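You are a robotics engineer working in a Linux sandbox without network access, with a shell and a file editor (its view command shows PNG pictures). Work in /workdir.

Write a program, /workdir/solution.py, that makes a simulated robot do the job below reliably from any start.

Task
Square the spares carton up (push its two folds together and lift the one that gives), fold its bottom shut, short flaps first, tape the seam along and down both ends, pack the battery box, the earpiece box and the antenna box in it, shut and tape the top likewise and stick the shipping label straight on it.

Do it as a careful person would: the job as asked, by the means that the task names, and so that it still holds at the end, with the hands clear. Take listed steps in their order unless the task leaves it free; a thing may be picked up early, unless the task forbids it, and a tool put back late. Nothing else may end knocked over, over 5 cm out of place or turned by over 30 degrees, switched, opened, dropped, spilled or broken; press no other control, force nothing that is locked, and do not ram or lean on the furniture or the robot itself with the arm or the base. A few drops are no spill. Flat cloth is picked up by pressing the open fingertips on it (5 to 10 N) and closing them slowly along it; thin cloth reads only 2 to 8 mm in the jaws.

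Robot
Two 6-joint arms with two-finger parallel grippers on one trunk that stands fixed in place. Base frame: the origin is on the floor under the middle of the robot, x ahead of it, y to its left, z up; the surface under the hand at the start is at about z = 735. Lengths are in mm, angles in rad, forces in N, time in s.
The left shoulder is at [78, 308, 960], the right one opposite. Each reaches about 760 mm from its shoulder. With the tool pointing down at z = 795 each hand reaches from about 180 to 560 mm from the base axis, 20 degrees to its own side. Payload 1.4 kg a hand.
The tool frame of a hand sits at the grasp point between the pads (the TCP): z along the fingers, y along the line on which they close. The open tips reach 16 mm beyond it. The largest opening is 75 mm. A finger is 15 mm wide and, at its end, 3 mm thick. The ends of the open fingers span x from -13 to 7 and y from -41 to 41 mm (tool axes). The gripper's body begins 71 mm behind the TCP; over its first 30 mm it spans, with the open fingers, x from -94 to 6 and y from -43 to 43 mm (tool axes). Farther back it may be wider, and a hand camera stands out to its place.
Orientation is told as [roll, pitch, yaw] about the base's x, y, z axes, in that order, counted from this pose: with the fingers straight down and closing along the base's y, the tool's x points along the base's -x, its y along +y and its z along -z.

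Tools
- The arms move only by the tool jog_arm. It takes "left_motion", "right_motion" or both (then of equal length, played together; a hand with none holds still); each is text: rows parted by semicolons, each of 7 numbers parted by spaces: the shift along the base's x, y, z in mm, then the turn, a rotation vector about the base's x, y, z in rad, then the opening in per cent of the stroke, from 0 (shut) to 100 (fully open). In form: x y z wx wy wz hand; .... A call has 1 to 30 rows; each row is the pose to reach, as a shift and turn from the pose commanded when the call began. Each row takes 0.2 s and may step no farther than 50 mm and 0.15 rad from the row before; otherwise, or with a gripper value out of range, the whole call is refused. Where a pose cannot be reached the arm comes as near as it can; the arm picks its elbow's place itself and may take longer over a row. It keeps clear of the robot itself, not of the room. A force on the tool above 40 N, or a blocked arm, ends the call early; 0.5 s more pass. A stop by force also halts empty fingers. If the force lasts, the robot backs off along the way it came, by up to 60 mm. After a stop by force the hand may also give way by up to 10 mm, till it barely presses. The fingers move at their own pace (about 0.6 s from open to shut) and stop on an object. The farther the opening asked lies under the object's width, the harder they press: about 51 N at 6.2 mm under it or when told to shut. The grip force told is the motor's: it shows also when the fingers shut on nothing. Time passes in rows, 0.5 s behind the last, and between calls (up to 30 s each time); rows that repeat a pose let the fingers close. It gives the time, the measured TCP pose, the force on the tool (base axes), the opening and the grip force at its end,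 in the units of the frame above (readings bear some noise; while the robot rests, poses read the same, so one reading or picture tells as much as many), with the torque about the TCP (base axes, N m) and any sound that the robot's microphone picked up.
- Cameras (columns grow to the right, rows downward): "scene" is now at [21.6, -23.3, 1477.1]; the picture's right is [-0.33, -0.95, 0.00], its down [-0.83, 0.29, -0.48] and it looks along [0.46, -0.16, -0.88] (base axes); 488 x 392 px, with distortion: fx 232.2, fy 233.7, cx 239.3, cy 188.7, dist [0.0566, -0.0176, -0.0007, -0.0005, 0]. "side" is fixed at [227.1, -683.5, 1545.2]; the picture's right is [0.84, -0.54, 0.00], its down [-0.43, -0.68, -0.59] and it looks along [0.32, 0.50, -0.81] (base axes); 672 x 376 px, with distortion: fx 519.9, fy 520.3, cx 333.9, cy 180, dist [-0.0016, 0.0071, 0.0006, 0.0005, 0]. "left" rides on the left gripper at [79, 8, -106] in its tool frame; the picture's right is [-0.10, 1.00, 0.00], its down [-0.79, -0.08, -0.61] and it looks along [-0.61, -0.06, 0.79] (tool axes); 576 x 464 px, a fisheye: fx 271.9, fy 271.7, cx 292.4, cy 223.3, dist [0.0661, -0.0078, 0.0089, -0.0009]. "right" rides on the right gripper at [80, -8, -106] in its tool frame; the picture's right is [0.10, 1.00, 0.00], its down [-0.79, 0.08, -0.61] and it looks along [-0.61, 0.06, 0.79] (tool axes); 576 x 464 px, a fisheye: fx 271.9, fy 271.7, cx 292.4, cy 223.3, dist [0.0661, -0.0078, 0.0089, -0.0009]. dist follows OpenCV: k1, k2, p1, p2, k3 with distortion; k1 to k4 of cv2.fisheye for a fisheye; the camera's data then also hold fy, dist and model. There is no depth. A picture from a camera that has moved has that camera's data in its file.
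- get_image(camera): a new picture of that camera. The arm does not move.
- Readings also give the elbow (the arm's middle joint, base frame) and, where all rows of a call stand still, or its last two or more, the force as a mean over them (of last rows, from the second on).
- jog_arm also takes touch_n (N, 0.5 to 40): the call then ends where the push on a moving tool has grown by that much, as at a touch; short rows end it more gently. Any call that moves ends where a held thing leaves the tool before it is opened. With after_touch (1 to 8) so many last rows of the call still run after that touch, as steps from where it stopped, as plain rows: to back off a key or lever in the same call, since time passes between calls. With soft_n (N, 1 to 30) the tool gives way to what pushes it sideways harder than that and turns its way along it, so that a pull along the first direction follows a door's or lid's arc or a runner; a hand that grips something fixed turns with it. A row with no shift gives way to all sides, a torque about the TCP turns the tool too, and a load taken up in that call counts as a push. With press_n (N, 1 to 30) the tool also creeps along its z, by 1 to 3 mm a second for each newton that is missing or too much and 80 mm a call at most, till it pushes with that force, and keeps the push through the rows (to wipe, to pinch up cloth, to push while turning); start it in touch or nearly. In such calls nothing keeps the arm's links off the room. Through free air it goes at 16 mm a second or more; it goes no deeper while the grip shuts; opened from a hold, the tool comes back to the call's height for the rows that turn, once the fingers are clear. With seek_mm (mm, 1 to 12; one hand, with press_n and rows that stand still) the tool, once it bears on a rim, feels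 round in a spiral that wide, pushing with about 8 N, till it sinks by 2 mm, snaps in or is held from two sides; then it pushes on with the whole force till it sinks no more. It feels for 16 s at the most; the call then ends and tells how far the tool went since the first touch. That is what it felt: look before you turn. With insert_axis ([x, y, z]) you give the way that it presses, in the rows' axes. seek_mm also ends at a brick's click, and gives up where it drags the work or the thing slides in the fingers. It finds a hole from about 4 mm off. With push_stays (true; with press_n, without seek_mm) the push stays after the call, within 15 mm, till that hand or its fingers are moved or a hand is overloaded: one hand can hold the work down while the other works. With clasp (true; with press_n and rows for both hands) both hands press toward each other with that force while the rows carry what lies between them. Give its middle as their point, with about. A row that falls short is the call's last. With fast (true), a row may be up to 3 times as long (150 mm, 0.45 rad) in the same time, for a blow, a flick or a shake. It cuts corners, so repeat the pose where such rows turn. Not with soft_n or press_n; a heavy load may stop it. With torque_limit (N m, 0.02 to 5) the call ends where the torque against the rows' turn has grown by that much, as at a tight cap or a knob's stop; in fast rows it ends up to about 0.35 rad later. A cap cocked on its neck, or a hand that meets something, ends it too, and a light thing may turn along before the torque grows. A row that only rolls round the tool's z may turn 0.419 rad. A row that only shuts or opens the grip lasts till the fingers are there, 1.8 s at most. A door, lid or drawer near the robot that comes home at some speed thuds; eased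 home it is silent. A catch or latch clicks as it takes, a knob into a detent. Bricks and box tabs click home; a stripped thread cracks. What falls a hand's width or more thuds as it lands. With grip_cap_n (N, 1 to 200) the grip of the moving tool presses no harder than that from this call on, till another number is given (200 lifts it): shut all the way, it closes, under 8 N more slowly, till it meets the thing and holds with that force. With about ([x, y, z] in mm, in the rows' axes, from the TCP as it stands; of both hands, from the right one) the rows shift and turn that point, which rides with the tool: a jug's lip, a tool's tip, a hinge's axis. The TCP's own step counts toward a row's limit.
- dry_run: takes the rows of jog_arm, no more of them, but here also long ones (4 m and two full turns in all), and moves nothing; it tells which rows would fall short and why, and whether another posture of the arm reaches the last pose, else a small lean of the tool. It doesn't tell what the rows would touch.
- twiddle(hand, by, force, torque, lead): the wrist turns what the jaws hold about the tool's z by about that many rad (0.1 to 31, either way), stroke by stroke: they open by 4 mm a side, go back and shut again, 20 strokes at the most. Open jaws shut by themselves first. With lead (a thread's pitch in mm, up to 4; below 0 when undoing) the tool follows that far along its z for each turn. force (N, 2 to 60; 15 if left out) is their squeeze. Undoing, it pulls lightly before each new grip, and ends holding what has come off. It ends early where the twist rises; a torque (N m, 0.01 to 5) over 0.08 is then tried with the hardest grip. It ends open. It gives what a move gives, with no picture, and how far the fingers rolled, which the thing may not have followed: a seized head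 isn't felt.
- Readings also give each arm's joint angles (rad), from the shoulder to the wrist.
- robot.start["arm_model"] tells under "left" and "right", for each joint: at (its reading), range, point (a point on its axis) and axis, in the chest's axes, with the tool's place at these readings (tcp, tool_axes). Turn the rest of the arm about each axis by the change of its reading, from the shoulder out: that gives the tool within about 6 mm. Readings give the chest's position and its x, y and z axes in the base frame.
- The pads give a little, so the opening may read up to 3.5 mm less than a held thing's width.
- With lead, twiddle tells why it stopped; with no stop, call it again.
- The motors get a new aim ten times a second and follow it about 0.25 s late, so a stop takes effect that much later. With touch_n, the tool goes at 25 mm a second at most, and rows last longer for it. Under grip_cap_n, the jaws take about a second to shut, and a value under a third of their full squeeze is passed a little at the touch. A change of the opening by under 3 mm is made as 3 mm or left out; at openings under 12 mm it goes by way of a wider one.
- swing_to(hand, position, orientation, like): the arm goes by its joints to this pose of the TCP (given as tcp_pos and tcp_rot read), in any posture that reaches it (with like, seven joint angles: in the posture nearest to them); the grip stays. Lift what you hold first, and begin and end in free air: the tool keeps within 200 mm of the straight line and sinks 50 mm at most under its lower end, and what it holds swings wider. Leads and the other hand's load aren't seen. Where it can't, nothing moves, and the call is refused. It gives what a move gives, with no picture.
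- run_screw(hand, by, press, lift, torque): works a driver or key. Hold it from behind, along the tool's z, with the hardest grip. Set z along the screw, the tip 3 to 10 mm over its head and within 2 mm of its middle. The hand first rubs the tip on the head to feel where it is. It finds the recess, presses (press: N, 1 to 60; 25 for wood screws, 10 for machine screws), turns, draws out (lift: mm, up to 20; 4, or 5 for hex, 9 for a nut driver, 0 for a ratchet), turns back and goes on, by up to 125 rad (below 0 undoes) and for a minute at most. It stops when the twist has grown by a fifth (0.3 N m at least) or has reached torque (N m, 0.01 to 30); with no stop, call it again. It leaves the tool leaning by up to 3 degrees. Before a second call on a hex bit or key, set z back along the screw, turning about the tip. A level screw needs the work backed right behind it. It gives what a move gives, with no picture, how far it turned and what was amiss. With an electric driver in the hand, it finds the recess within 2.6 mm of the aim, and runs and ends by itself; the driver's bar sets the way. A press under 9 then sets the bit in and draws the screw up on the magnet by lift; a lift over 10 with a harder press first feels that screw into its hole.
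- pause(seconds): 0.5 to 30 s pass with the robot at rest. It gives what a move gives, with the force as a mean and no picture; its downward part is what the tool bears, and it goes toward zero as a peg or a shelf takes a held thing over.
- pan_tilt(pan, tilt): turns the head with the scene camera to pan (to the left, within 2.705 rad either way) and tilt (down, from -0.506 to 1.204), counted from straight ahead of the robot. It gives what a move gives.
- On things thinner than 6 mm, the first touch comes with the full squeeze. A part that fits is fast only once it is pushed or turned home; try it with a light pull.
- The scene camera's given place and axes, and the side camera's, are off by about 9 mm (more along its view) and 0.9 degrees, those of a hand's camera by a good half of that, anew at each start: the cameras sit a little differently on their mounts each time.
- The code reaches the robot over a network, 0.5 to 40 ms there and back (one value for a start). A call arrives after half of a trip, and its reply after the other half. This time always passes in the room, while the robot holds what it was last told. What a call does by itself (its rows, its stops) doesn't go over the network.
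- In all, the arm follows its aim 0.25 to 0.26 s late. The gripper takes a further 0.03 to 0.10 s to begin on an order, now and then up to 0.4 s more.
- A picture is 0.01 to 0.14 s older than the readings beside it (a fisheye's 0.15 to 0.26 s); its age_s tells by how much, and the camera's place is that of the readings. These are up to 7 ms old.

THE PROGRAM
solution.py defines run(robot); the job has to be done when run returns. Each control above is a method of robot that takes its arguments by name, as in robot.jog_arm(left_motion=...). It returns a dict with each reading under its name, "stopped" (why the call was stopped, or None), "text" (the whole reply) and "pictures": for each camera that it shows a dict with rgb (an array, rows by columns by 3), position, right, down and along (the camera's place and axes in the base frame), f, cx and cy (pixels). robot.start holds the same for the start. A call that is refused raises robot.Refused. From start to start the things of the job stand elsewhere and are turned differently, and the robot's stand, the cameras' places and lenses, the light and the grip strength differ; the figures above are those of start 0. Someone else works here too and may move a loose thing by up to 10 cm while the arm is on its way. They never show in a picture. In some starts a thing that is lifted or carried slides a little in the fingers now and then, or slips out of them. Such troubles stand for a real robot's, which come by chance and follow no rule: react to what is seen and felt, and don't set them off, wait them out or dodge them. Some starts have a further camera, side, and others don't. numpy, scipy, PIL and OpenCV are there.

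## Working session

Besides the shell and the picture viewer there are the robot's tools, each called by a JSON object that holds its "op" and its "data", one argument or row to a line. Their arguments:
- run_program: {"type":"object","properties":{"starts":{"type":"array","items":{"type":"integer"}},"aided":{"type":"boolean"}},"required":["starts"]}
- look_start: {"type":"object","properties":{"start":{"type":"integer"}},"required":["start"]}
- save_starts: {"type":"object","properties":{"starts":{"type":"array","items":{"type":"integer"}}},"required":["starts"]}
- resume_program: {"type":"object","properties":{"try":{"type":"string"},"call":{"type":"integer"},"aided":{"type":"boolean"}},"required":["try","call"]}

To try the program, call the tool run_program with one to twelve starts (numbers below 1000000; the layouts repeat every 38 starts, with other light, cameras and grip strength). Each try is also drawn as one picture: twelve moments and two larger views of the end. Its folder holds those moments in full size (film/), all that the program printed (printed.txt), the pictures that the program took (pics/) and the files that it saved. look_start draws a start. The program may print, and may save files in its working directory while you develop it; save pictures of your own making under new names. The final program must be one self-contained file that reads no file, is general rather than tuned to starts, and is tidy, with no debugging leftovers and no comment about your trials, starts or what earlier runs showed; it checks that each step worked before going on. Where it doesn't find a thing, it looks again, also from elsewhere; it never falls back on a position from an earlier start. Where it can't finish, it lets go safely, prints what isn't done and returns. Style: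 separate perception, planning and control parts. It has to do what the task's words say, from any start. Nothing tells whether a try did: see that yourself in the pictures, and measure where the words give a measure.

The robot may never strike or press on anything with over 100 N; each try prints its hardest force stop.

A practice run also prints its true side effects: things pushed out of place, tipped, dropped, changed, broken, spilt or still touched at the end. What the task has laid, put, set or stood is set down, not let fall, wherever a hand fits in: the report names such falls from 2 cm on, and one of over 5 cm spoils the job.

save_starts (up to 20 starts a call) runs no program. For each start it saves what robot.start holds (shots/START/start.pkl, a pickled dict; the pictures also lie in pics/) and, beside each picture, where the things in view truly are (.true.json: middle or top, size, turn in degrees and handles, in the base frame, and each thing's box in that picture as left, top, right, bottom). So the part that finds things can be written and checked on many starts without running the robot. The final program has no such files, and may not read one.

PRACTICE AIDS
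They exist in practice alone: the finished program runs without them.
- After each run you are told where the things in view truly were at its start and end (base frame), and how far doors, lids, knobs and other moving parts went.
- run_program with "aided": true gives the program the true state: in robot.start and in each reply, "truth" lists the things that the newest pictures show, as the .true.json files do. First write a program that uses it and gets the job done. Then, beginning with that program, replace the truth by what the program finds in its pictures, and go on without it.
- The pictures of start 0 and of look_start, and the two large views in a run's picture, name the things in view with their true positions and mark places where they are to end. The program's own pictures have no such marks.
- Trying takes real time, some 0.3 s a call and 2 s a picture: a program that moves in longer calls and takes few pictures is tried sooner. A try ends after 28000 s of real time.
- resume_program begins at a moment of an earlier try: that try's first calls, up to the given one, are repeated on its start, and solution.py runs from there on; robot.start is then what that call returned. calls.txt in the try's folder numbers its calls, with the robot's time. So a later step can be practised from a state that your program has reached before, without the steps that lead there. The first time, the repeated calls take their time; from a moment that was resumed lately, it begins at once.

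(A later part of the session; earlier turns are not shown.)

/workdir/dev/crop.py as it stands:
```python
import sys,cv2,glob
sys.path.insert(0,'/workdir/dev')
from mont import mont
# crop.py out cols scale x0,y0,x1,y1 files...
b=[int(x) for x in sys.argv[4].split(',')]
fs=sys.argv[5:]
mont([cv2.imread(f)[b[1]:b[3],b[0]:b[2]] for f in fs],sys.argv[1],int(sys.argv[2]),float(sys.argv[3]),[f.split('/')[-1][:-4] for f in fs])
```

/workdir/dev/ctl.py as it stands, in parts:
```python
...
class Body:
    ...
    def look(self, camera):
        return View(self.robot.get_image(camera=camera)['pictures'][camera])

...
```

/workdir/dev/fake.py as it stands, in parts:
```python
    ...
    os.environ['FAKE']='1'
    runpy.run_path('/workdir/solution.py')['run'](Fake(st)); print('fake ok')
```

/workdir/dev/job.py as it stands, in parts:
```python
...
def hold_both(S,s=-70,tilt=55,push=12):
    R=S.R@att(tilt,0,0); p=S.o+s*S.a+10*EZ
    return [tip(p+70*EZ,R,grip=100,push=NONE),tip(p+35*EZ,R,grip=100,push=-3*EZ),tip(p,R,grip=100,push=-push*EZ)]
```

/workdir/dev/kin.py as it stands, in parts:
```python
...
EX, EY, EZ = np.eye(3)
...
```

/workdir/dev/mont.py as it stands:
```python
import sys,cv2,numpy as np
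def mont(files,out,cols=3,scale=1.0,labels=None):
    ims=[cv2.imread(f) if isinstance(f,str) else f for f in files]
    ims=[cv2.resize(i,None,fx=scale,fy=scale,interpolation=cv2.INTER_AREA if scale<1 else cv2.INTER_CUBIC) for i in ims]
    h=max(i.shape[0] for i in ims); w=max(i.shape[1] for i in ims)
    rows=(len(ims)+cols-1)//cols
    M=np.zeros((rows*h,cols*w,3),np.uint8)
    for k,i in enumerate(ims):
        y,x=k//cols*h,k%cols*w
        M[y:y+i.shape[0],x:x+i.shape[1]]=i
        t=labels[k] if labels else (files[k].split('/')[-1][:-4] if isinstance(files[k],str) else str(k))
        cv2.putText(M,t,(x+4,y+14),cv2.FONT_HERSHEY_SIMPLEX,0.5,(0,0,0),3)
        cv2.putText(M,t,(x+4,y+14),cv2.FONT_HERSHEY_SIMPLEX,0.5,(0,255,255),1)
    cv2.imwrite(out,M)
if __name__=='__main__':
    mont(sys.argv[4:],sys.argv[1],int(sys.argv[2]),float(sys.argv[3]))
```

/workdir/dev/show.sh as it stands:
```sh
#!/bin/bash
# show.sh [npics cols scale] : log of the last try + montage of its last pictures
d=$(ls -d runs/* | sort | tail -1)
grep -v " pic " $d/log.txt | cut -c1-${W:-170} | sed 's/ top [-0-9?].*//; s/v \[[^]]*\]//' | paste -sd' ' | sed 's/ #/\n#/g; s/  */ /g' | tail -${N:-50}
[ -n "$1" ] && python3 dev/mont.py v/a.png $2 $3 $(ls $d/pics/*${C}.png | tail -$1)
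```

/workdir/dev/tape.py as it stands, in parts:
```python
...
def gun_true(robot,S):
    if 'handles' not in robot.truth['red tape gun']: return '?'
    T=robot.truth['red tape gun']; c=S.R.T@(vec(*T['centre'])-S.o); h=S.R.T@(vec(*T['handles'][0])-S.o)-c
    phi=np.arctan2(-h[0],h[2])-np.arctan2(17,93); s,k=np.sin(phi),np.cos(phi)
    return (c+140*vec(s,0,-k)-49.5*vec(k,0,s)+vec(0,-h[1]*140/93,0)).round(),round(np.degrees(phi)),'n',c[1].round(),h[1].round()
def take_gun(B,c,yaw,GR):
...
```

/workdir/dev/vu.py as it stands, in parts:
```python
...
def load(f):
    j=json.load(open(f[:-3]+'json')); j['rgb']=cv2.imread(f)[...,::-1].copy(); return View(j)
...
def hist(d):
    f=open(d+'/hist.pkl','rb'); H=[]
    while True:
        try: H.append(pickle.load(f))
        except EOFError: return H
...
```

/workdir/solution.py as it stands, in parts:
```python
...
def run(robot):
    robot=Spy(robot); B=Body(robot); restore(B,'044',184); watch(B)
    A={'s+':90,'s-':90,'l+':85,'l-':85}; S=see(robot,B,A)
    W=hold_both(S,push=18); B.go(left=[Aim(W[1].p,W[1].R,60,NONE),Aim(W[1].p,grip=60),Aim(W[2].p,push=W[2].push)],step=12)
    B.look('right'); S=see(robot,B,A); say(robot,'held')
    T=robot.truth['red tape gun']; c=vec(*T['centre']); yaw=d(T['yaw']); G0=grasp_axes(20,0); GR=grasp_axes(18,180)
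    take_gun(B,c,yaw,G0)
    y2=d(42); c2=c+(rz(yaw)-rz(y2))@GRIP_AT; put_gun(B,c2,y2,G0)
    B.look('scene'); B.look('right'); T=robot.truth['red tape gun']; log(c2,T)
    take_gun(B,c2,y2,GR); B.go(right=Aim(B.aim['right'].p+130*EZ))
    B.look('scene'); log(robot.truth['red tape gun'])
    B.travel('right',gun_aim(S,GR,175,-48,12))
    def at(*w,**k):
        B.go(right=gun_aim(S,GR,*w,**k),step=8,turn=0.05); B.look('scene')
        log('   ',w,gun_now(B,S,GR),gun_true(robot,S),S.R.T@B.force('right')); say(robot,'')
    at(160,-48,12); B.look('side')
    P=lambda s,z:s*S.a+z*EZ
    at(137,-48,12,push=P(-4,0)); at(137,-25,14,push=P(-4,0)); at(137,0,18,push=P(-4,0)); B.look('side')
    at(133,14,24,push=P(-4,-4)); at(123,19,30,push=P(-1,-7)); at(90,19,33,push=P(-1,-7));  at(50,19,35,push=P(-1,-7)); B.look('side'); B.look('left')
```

```bash
cd /workdir; W=190 C=side N=100 dev/show.sh 2 2 1 | sed 's/ tip 90 roll -\?0//'
```

```text
restore err 0.10000000000002274
#186 t291 L [417 -48 936] F[-3 5 19] w46.7 held o [502 -94 871] yaw -47 w 89.5 bot 88.6 88.2 66.1 49.5
#189 t293 R [ 413 -543 832] F[-2 2 1] w45.3 
#190 t295 R [ 412 -544 762] F[-1 0 1] w45.3 
#191 t297 R [ 414 -545 762] F[-1 1 0] w21.9 
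#192 t298 R [ 419 -545 792] F[-1 0 -6] w21.9 
#193 t300 R [ 418 -542 795] F[-5 5 -4] w21.9 
#194 t301 R [ 419 -543 766] F[-1 -1 -3] w21.9 
#195 t303 R [ 414 -542 761] F[-2 0 1] w44.9 
#196 t304 R [ 411 -542 826] F[ 1 -1 0] w44.9 [ 442.5 -493.4 764. ] {'name': 'red tape gun', 'centre': [443.0, -485.0, 764.0], 'size': [307.0, 125.0, 58.0], 'yaw': 41.0, 'tilt': 0, 'foot_top_z': [735.0, 793.0], 'handles': [[384.0, -559
#199 t310 R [ 414 -541 829] F[-5 6 0] w44.9 
#200 t312 R [ 416 -542 763] F[-2 2 2] w44.9 
#201 t314 R [ 416 -543 761] F[-2 3 0] w21.9 
#202 t315 R [ 419 -539 792] F[ 0 0 -5] w21.9 
#203 t316 R [ 418 -538 924] F[ 0 0 -5] w21.9 {'name': 'red tape gun', 'centre': [442.0, -480.0, 927.0], 'size': [307.0, 125.0, 58.0], 'yaw': 43.0, 'tilt': 2, 'foot_top_z': [894.0, 960.0], 'handles': [[386.0, -556.0, 925.0]]}
#205 t324 R [ 608 -276 1083] F[-2 0 -4] w21.9 
#206 t325 R [ 621 -211 1082] F[-7 0 -6] w21.9 
#207 t326 R [ 612 -201 1076] F[ 3 1 -4] w21.9 (160, -48, 12) (array([166., 7., -40.]), 13) (array([169., -6., -52.]), 13, 'n', np.float64(2.0), np.float64(5.0)) [-0.2 -0.6 -0.2] o [499 -98 871] yaw -46 w 89.5 bot 88.7 88.3 67.9 49.4
#210 t327 R [ 590 -177 1075] F[11 -2 -2] w21.9 (137, -48, 12) (array([124., 9., -41.]), 10) (array([133., -4., -52.]), 11, 'n', np.float64(2.0), np.float64(4.0)) [-2.5 -0.9 -0.9] o [496 -94 871] yaw -46 w 92.1 bot 88.9 89.2 68.0 49.4
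#212 t328 R [ 585 -171 1094] F[10 -2 -3] w21.9 (137, -25, 14) (array([124., 9., -22.]), 13) (array([134., -2., -33.]), 14, 'n', np.float64(3.0), np.float64(4.0)) [-3. -1.7 0.1] o [496 -94 871] yaw -46 w 92.1 bot 88.9 89.2 68.0 49.4
#214 t329 R [ 576 -160 1118] F[ 0 -3 -6] w21.9 (137, 0, 18) (array([124., 10., 3.]), 17) (array([132., -2., -7.]), 18, 'n', np.float64(4.0), np.float64(4.0)) [-3. -1.5 0.2] o [496 -94 871] yaw -46 w 92.1 bot 88.9 89.2 68.0 49.4
#217 t331 R [ 562 -154 1105] F[-1 -4 -7] w21.9 {'heard': 'rip'} (133, 14, 24) (array([125., -8., -7.]), 21) (array([135., -21., -15.]), 23, 'n', np.float64(-6.0), np.float64(10.0)) [-4.4 -1.5 -1. ] o [496 -95 871] yaw -46 w 92.1 bot 89.0 89.2 68.3 56.5
#219 t332 R [ 542 -143 1090] F[ 4 -2 -2] w21.9 (123, 19, 30) (array([126., -27., -16.]), 28) (array([139., -38., -23.]), 31, 'n', np.float64(-16.0), np.float64(14.0)) [-3.5 -1. -2.5] o [494 -96 871] yaw -46 w 92.1 bot 89.0 89.2 68.8 50.1
#221 t334 R [ 522 -126 1085] F[ 9 -5 -1] w21.9 (90, 19, 33) (array([122., -36., -10.]), 35) (array([137., -42., -17.]), 38, 'n', np.float64(-20.0), np.float64(14.0)) [-7.6 -2.1 -0.3] o [494 -97 871] yaw -46 w 92.1 bot 89.0 89.2 69.0 50.1
#223 t336 R [ 501 -114 1081] F[11 -8 -4] w22.3 (50, 19, 35) (array([113., -55., -3.]), 41) (array([136., -53., -8.]), 45, 'n', np.float64(-29.0), np.float64(15.0)) [-11.7 -1.2 0.3] o [ 490 -100 872] yaw -48 tip 89 roll 1 w 92.1 bot 89.0 89.3 70.2 50.1
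```

View /workdir/v/a.png

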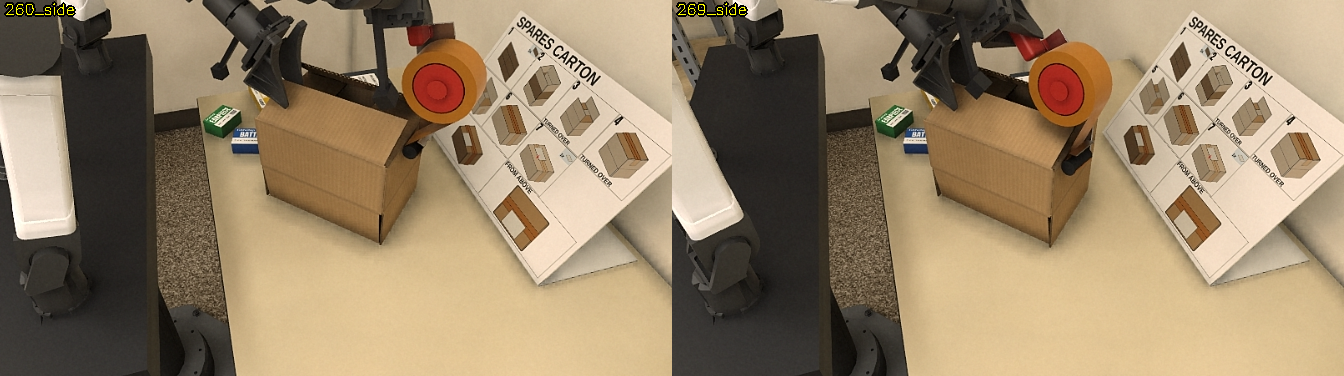

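```bash
cd /workdir; python3 dev/crop.py v/a.png 2 3.2 300,20,500,250 $(ls runs/045*/pics/*side.png | tail -2); grep -h -o "'heard': '[a-z ]*'" runs/*/log.txt | sort | uniq -c; python3 - <<'E'
import pickle
f=open('runs/045_start14/hist.pkl','rb')
while True:
    try: n,name,kw,r=pickle.load(f)
    except EOFError: break
    if n==217: print(r['text'][-300:])
    if 'truth' in r: last=r['truth']
print([t['name'] for t in last])
E
```

```text
      1 'heard': 'rip'
 [0.197, 0.157, 0.0, 1.644, 0.127, 1.166, -0.536]
right_elbow: [119.9, -288.1, 1220.8]
right joints allow a turn about the tool's z of: [2.443, -1.571]
chest position: [-0.3, -0.0, 960.0]
chest axes: [[1.0, 0.0, 0.0002], [0.0, 1.0, 0.0], [-0.0002, 0.0, 1.0]]
head pan, tilt: [0.056, 1.037]
heard: rip
['spares carton', 'battery box', 'spares carton inside', 'earpiece box', 'antenna box', 'shipping label', 'spares carton left bottom flap', 'red tape gun', 'spares carton left wall', 'spares carton front bottom flap', 'spares carton back bottom flap', 'spares carton right bottom flap', 'spares carton back wall', 'spares carton left top flap', 'spares carton front top flap', 'spares carton right wall']
```

View /workdir/v/a.png

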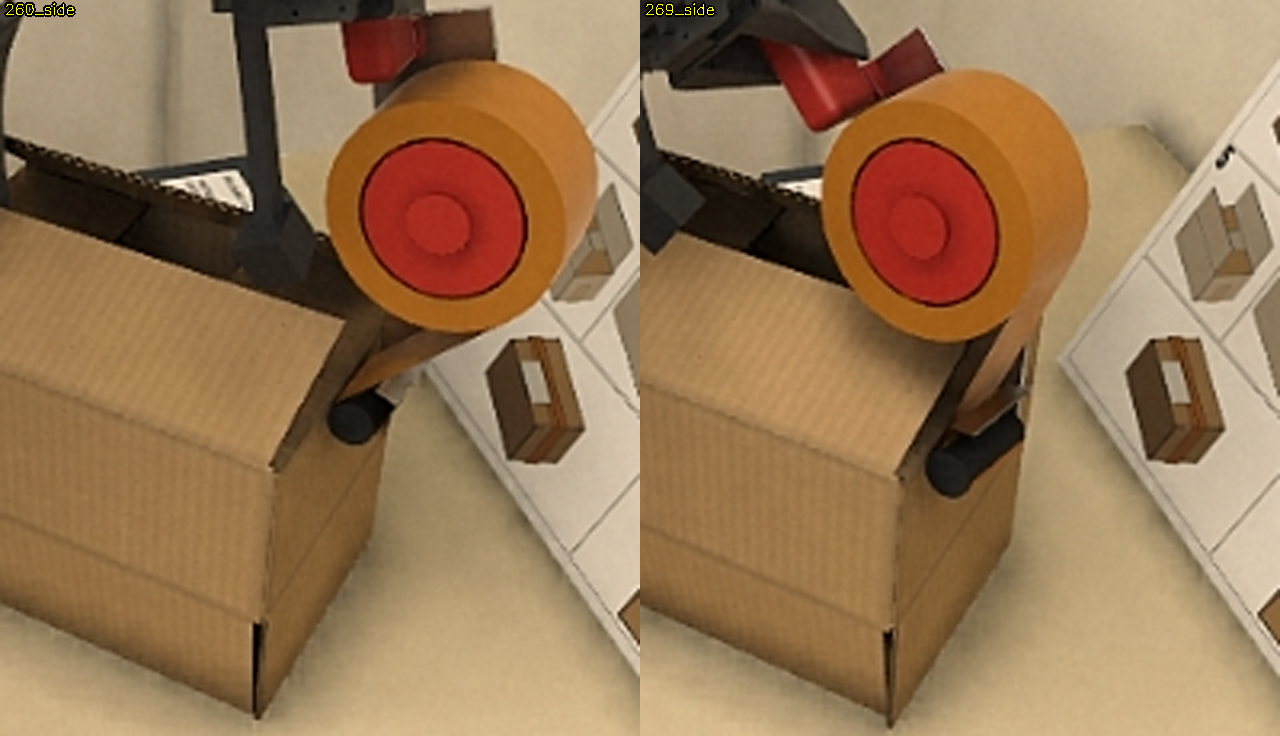

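```bash
cd /workdir; python3 - <<'E'
import cv2,glob,numpy as np
fs=sorted(glob.glob('runs/045*/pics/*side.png'))
out=[]
for f in fs:
    im=cv2.imread(f)[110:215,370:445].astype(float)
    out.append(cv2.resize(np.clip((im-20)*1.8,0,255).astype('uint8'),None,fx=5.5,fy=5.5,interpolation=cv2.INTER_CUBIC))
cv2.imwrite('v/a.png',np.hstack(out))
E
```

```text
(no output)
```

View /workdir/v/a.png

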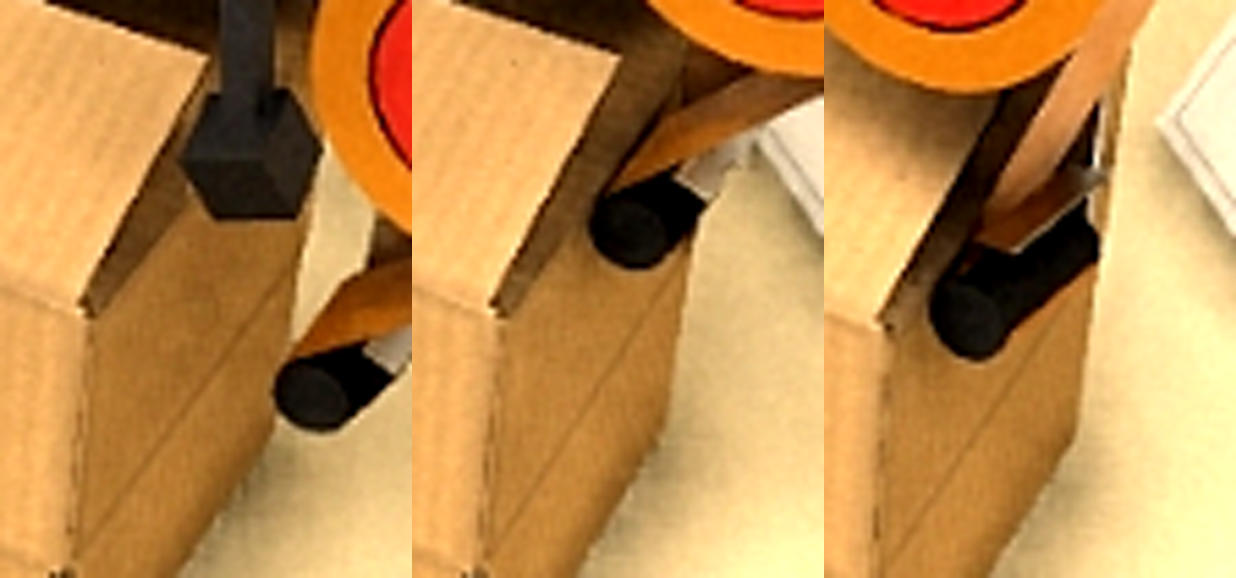

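```bash
cd /workdir
python3 - <<'E'
s=open('/workdir/solution.py').read()
s=s.replace("W=hold_both(S,push=18); B.go(left=[Aim(W[1].p,W[1].R,60,NONE),Aim(W[1].p,grip=60),Aim(W[2].p,push=W[2].push)],step=12)","B.go(left=Aim(push=-21*EZ))")
s=s[:s.index("    at(160,-48,12)")]
s+='''    at(160,-48,14)
    P=lambda s,z:s*S.a+z*EZ
    at(139,-48,14,push=P(-7,0)); at(139,-25,14,push=P(-7,0)); at(139,0,18,push=P(-7,0)); B.look('side')
    at(135,16,24,push=P(-5,-3)); at(123,22,30,push=P(-2,-6)); at(90,20,33,push=P(-1,-8));  at(50,20,35,push=P(-1,-8)); B.look('side')
'''
open('/workdir/solution.py','w').write(s)
E
python3 dev/fake.py 044 184 | tail -5; sed -i "s/,'n',c\[1\].round(),h\[1\].round()/,'n',int(c[1]),int(h[1])/" dev/tape.py; sed -i 's/s\/v \\\[\[^\]\]\*\\\]\/\/.$/&/; s/| cut -c1-/| sed "s\/array(\/\/g" | cut -c1-/' dev/show.sh
```

```text
fake ok
```

{"op": "resume_program", "data": {
  "try": "044_start14",
  "call": 184,
  "aided": true
}}

```text
start 14: the program ran to its end; ended at 334 s after 40 calls; force stops 0; side effects: ship carton back bottom is still touched; ship carton front bottom is still touched; ship gun is still touched; picture: runs/046_start14/film.png
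truly, at the start (base frame, mm): spares carton middle [450.0, -95.0, 737.0], turned -90.0 degrees; battery box middle [361.0, 78.0, 749.0], turned -26.0 degrees; spares carton inside top [405.0, -95.0, 823.0], turned -90.0 degrees; earpiece box middle [301.0, 179.0, 751.0], turned 46.0 degrees; antenna box middle [401.0, 253.0, 748.0], turned -83.0 degrees; shipping label middle [600.0, 150.0, 810.0], turned -90.0 degrees; spares carton front bottom flap middle [356.0, -95.0, 737.0], turned to 0.0 degrees (shut 90.0, open 0.0); spares carton left bottom flap middle [360.0, -60.0, 744.0], turned to 0.0 degrees (shut 90.0, open 0.0); spares carton back bottom flap middle [356.0, -265.0, 747.0], turned to 0.0 degrees (shut 90.0, open 0.0); spares carton left wall middle [450.0, -60.0, 744.0], turned to 2.0 degrees (shut 90.0, open 0.0); spares carton right bottom flap middle [360.0, -300.0, 740.0], turned to -0.0 degrees (shut 90.0, open 0.0); spares carton back wall middle [450.0, -265.0, 747.0], turned to 178.0 degrees (shut 90.0, open 0.0); spares carton right wall middle [450.0, -300.0, 740.0], turned to 2.0 degrees (shut 90.0, open 0.0); label feeder middle [626.0, 150.0, 772.0], turned -90.0 degrees; spares carton left top flap middle [540.0, -60.0, 744.0], turned to 0.0 degrees (shut 90.0, open 0.0); spares carton front top flap middle [544.0, -95.0, 737.0], turned to 0.0 degrees (shut 90.0, open 0.0)
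truly, at the end (base frame, mm): spares carton middle [392.0, -142.0, 871.0], turned -48.0 degrees; battery box middle [359.0, 92.0, 749.0], turned -17.0 degrees; spares carton inside top [456.0, -84.0, 916.0], turned -48.0 degrees; earpiece box middle [301.0, 179.0, 751.0], turned 46.0 degrees; antenna box middle [401.0, 253.0, 748.0], turned -83.0 degrees; shipping label middle [600.0, 150.0, 810.0], turned -90.0 degrees; spares carton left bottom flap middle [404.0, -25.0, 918.0], turned to 90.0 degrees (shut 90.0, open 0.0); spares carton back bottom flap middle [488.0, -54.0, 922.0], turned to 90.3 degrees (shut 90.0, open 0.0); spares carton front bottom flap middle [424.0, -113.0, 922.0], turned to 90.3 degrees (shut 90.0, open 0.0); red tape gun middle [508.0, -156.0, 1045.0], turned -62.0 degrees; spares carton left wall middle [375.0, 7.0, 871.0], turned to 90.2 degrees (shut 90.0, open 0.0); spares carton back wall middle [520.0, -25.0, 871.0], turned to 89.8 degrees (shut 90.0, open 0.0); spares carton right bottom flap middle [509.0, -142.0, 918.0], turned to 90.0 degrees (shut 90.0, open 0.0); spares carton left top flap middle [375.0, 6.0, 782.0], turned to 1.2 degrees (shut 90.0, open 0.0); spares carton right wall middle [538.0, -174.0, 871.0], turned to 90.2 degrees (shut 90.0, open 0.0); spares carton front top flap middle [393.0, -142.0, 778.0], turned to 0.9 degrees (shut 90.0, open 0.0)
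truly, parts that move: spares carton front bottom flap turns from 90 (shut) to 0 (open) degrees: 0 at the start, 0 to 90.3 on the way, 90.3 at the end; spares carton left bottom flap turns from 90 (shut) to 0 (open) degrees: 0 at the start, 0 to 90 on the way, 90 at the end; spares carton back bottom flap turns from 90 (shut) to 0 (open) degrees: 0 at the start, 0 to 90.3 on the way, 90.3 at the end; spares carton left wall turns from 90 (shut) to 0 (open) degrees: 2 at the start, 2 to 90.2 on the way, 90.2 at the end; spares carton right bottom flap turns from 90 (shut) to 0 (open) degrees: -0 at the start, -0 to 90 on the way, 90 at the end; spares carton back wall turns from 90 (shut) to 0 (open) degrees: 178 at the start, 89.8 to 178 on the way, 89.8 at the end; spares carton right wall turns from 90 (shut) to 0 (open) degrees: 2 at the start, 2 to 90.2 on the way, 90.2 at the end; spares carton left top flap turns from 90 (shut) to 0 (open) degrees: 0 at the start, 0 to 1.2 on the way, 1.2 at the end
```

```bash
cd /workdir; W=190 C=side N=100 dev/show.sh | sed 's/ tip 90 roll -\?0//' | sed -n '2p;16,$p'; python3 dev/crop.py v/a.png 2 2.8 270,20,500,250 $(ls runs/046*/pics/*side.png | tail -2)
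```

```text
#186 t290 L [424 -43 926] F[ 2 0 18] w74.8 held o [ 492 -104 871] yaw -43 w 90.2 bot 90.0 90.0 90.3 90.3
#205 t322 R [ 606 -277 1082] F[-3 0 -5] w21.9 
#206 t323 R [ 620 -210 1082] F[-8 0 -7] w21.9 
#207 t324 R [ 605 -198 1078] F[ 7 0 -2] w21.9 (160, -48, 14) ([167., 8., -37.]), 16) ([170., -2., -50.]), 15, 'n', 2, 3) [-0.1 -0.5 -0.8] o [ 492 -104 871] yaw -43 w 90.2 bot 90.0 90.0 90.3 90.3
#209 t325 R [ 580 -175 1070] F[ 9 -4 -2] w21.9 (139, -48, 14) ([118., 5., -47.]), 11) ([129., -0., -57.]), 12, 'n', 2, 2) [-5. -0.7 -0.8] o [489 -99 871] yaw -42 w 90.2 bot 90.0 90.0 90.3 90.3
#211 t326 R [ 580 -174 1089] F[ 6 -3 -5] w21.9 {'heard': 'rip'} (139, -25, 14) ([118., 5., -27.]), 11) ([129., -1., -38.]), 12, 'n', 3, 2) [-5.5 -1.4 0.3] o [489 -98 871] yaw -42 w 90.2 bot 90.0 90.0 90.3 90.3
#213 t328 R [ 571 -163 1114] F[10 -4 -3] w21.9 {'heard': 'rip'} (139, 0, 18) ([118., 8., -1.]), 15) ([131., 1., -12.]), 17, 'n', 4, 2) [-5.4 -1.2 0. ] o [489 -98 872] yaw -42 w 90.2 bot 90.0 90.0 90.3 90.3
#216 t329 R [ 555 -152 1113] F[ 6 -3 -2] w21.9 (135, 16, 24) ([119., -0., 0.]), 21) ([130., -7., -9.]), 23, 'n', 1, 5) [-4.7 -1.6 -0.6] o [489 -99 871] yaw -42 w 90.2 bot 90.0 90.0 90.3 90.3
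#218 t331 R [ 536 -145 1098] F[10 -2 0] w21.9 (123, 22, 30) ([121., -20., -8.]), 28) ([132., -27., -18.]), 29, 'n', -10, 11) [-3.8 -1. -1.8] o [ 488 -100 871] yaw -42 w 90.2 bot 90.0 90.0 90.3 90.3
#220 t332 R [ 514 -133 1089] F[ 4 -6 -4] w21.9 (90, 20, 33) ([115., -35., -9.]), 34) ([130., -46., -15.]), 36, 'n', -21, 16) [-6.1 -1. -2.7] o [ 482 -102 871] yaw -44 w 90.2 bot 90.0 90.0 90.3 90.3
#222 t334 R [ 480 -108 1085] F[ 8 -4 0] w21.9 (50, 20, 35) ([ 81., -48., -8.]), 37) ([ 98., -58., -14.]), 40, 'n', -28, 19) [-5.7 0.9 -4.3] o [456 -84 871] yaw -48 w 90.2 bot 90.0 90.0 90.3 90.3
```

View /workdir/v/a.png

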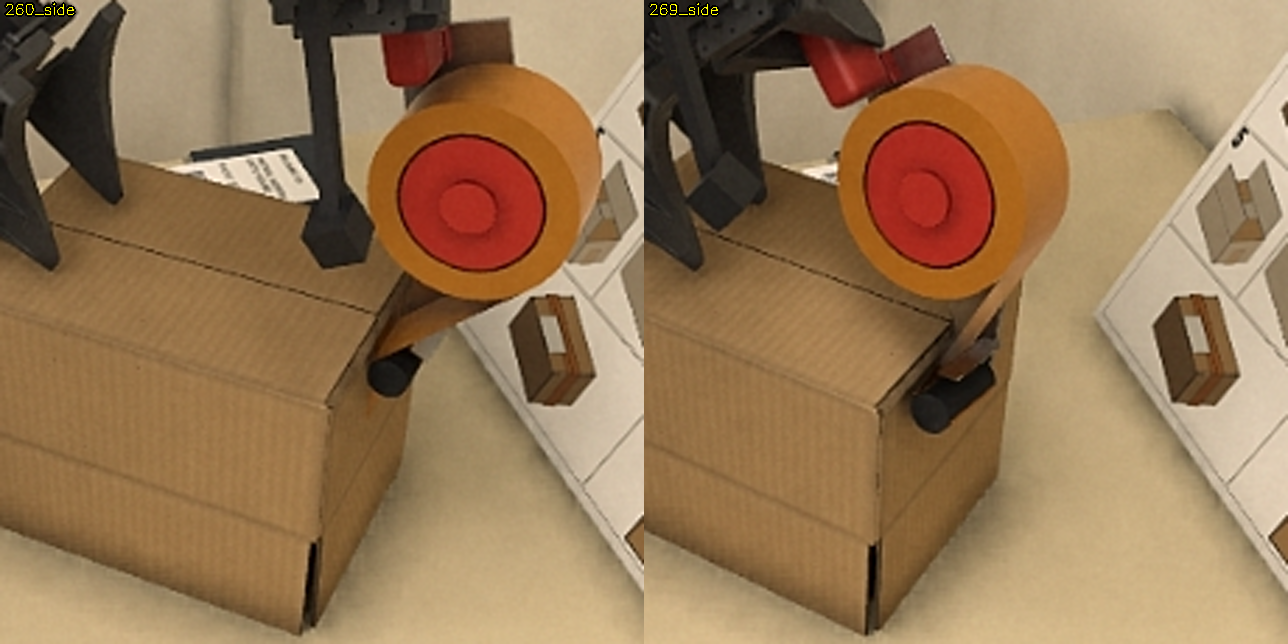

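```bash
cd /workdir; ls dev; wc -l dev/*.py; cat solution.py
```

```text
__pycache__
cam.py
crop.py
ctl.py
dbg.py
fake.py
grip.py
gunx.py
job.py
k0.py
kin.py
mont.py
plan.py
s1.py
s2.py
s3.py
s4.py
s5.py
s6.py
s7.py
s8.py
s9.py
show.sh
stiff.py
t1.py
tape.py
vik.py
vu.py
   57 dev/cam.py
    7 dev/crop.py
  136 dev/ctl.py
   58 dev/dbg.py
   44 dev/fake.py
   18 dev/grip.py
   14 dev/gunx.py
  184 dev/job.py
   18 dev/k0.py
   74 dev/kin.py
   16 dev/mont.py
  168 dev/plan.py
   25 dev/s1.py
   10 dev/s2.py
   20 dev/s3.py
   27 dev/s4.py
   36 dev/s5.py
   37 dev/s6.py
   23 dev/s7.py
   12 dev/s8.py
    9 dev/s9.py
   14 dev/stiff.py
   14 dev/t1.py
   30 dev/tape.py
   31 dev/vik.py
   26 dev/vu.py
 1108 total
import sys
sys.path.insert(0,'/workdir/dev')
from tape import *
def run(robot):
    robot=Spy(robot); B=Body(robot); restore(B,'044',184); watch(B)
    A={'s+':90,'s-':90,'l+':85,'l-':85}; S=see(robot,B,A)
    B.go(left=Aim(push=-21*EZ))
    B.look('right'); S=see(robot,B,A); say(robot,'held')
    T=robot.truth['red tape gun']; c=vec(*T['centre']); yaw=d(T['yaw']); G0=grasp_axes(20,0); GR=grasp_axes(18,180)
    take_gun(B,c,yaw,G0)
    y2=d(42); c2=c+(rz(yaw)-rz(y2))@GRIP_AT; put_gun(B,c2,y2,G0)
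    B.look('scene'); B.look('right'); T=robot.truth['red tape gun']; log(c2,T)
    take_gun(B,c2,y2,GR); B.go(right=Aim(B.aim['right'].p+130*EZ))
    B.look('scene'); log(robot.truth['red tape gun'])
    B.travel('right',gun_aim(S,GR,175,-48,12))
    def at(*w,**k):
        B.go(right=gun_aim(S,GR,*w,**k),step=8,turn=0.05); B.look('scene')
        log('   ',w,gun_now(B,S,GR),gun_true(robot,S),S.R.T@B.force('right')); say(robot,'')
    at(160,-48,14)
    P=lambda s,z:s*S.a+z*EZ
    at(139,-48,14,push=P(-7,0)); at(139,-25,14,push=P(-7,0)); at(139,0,18,push=P(-7,0)); B.look('side')
    at(135,16,24,push=P(-5,-3)); at(123,22,30,push=P(-2,-6)); at(90,20,33,push=P(-1,-8));  at(50,20,35,push=P(-1,-8)); B.look('side')
```

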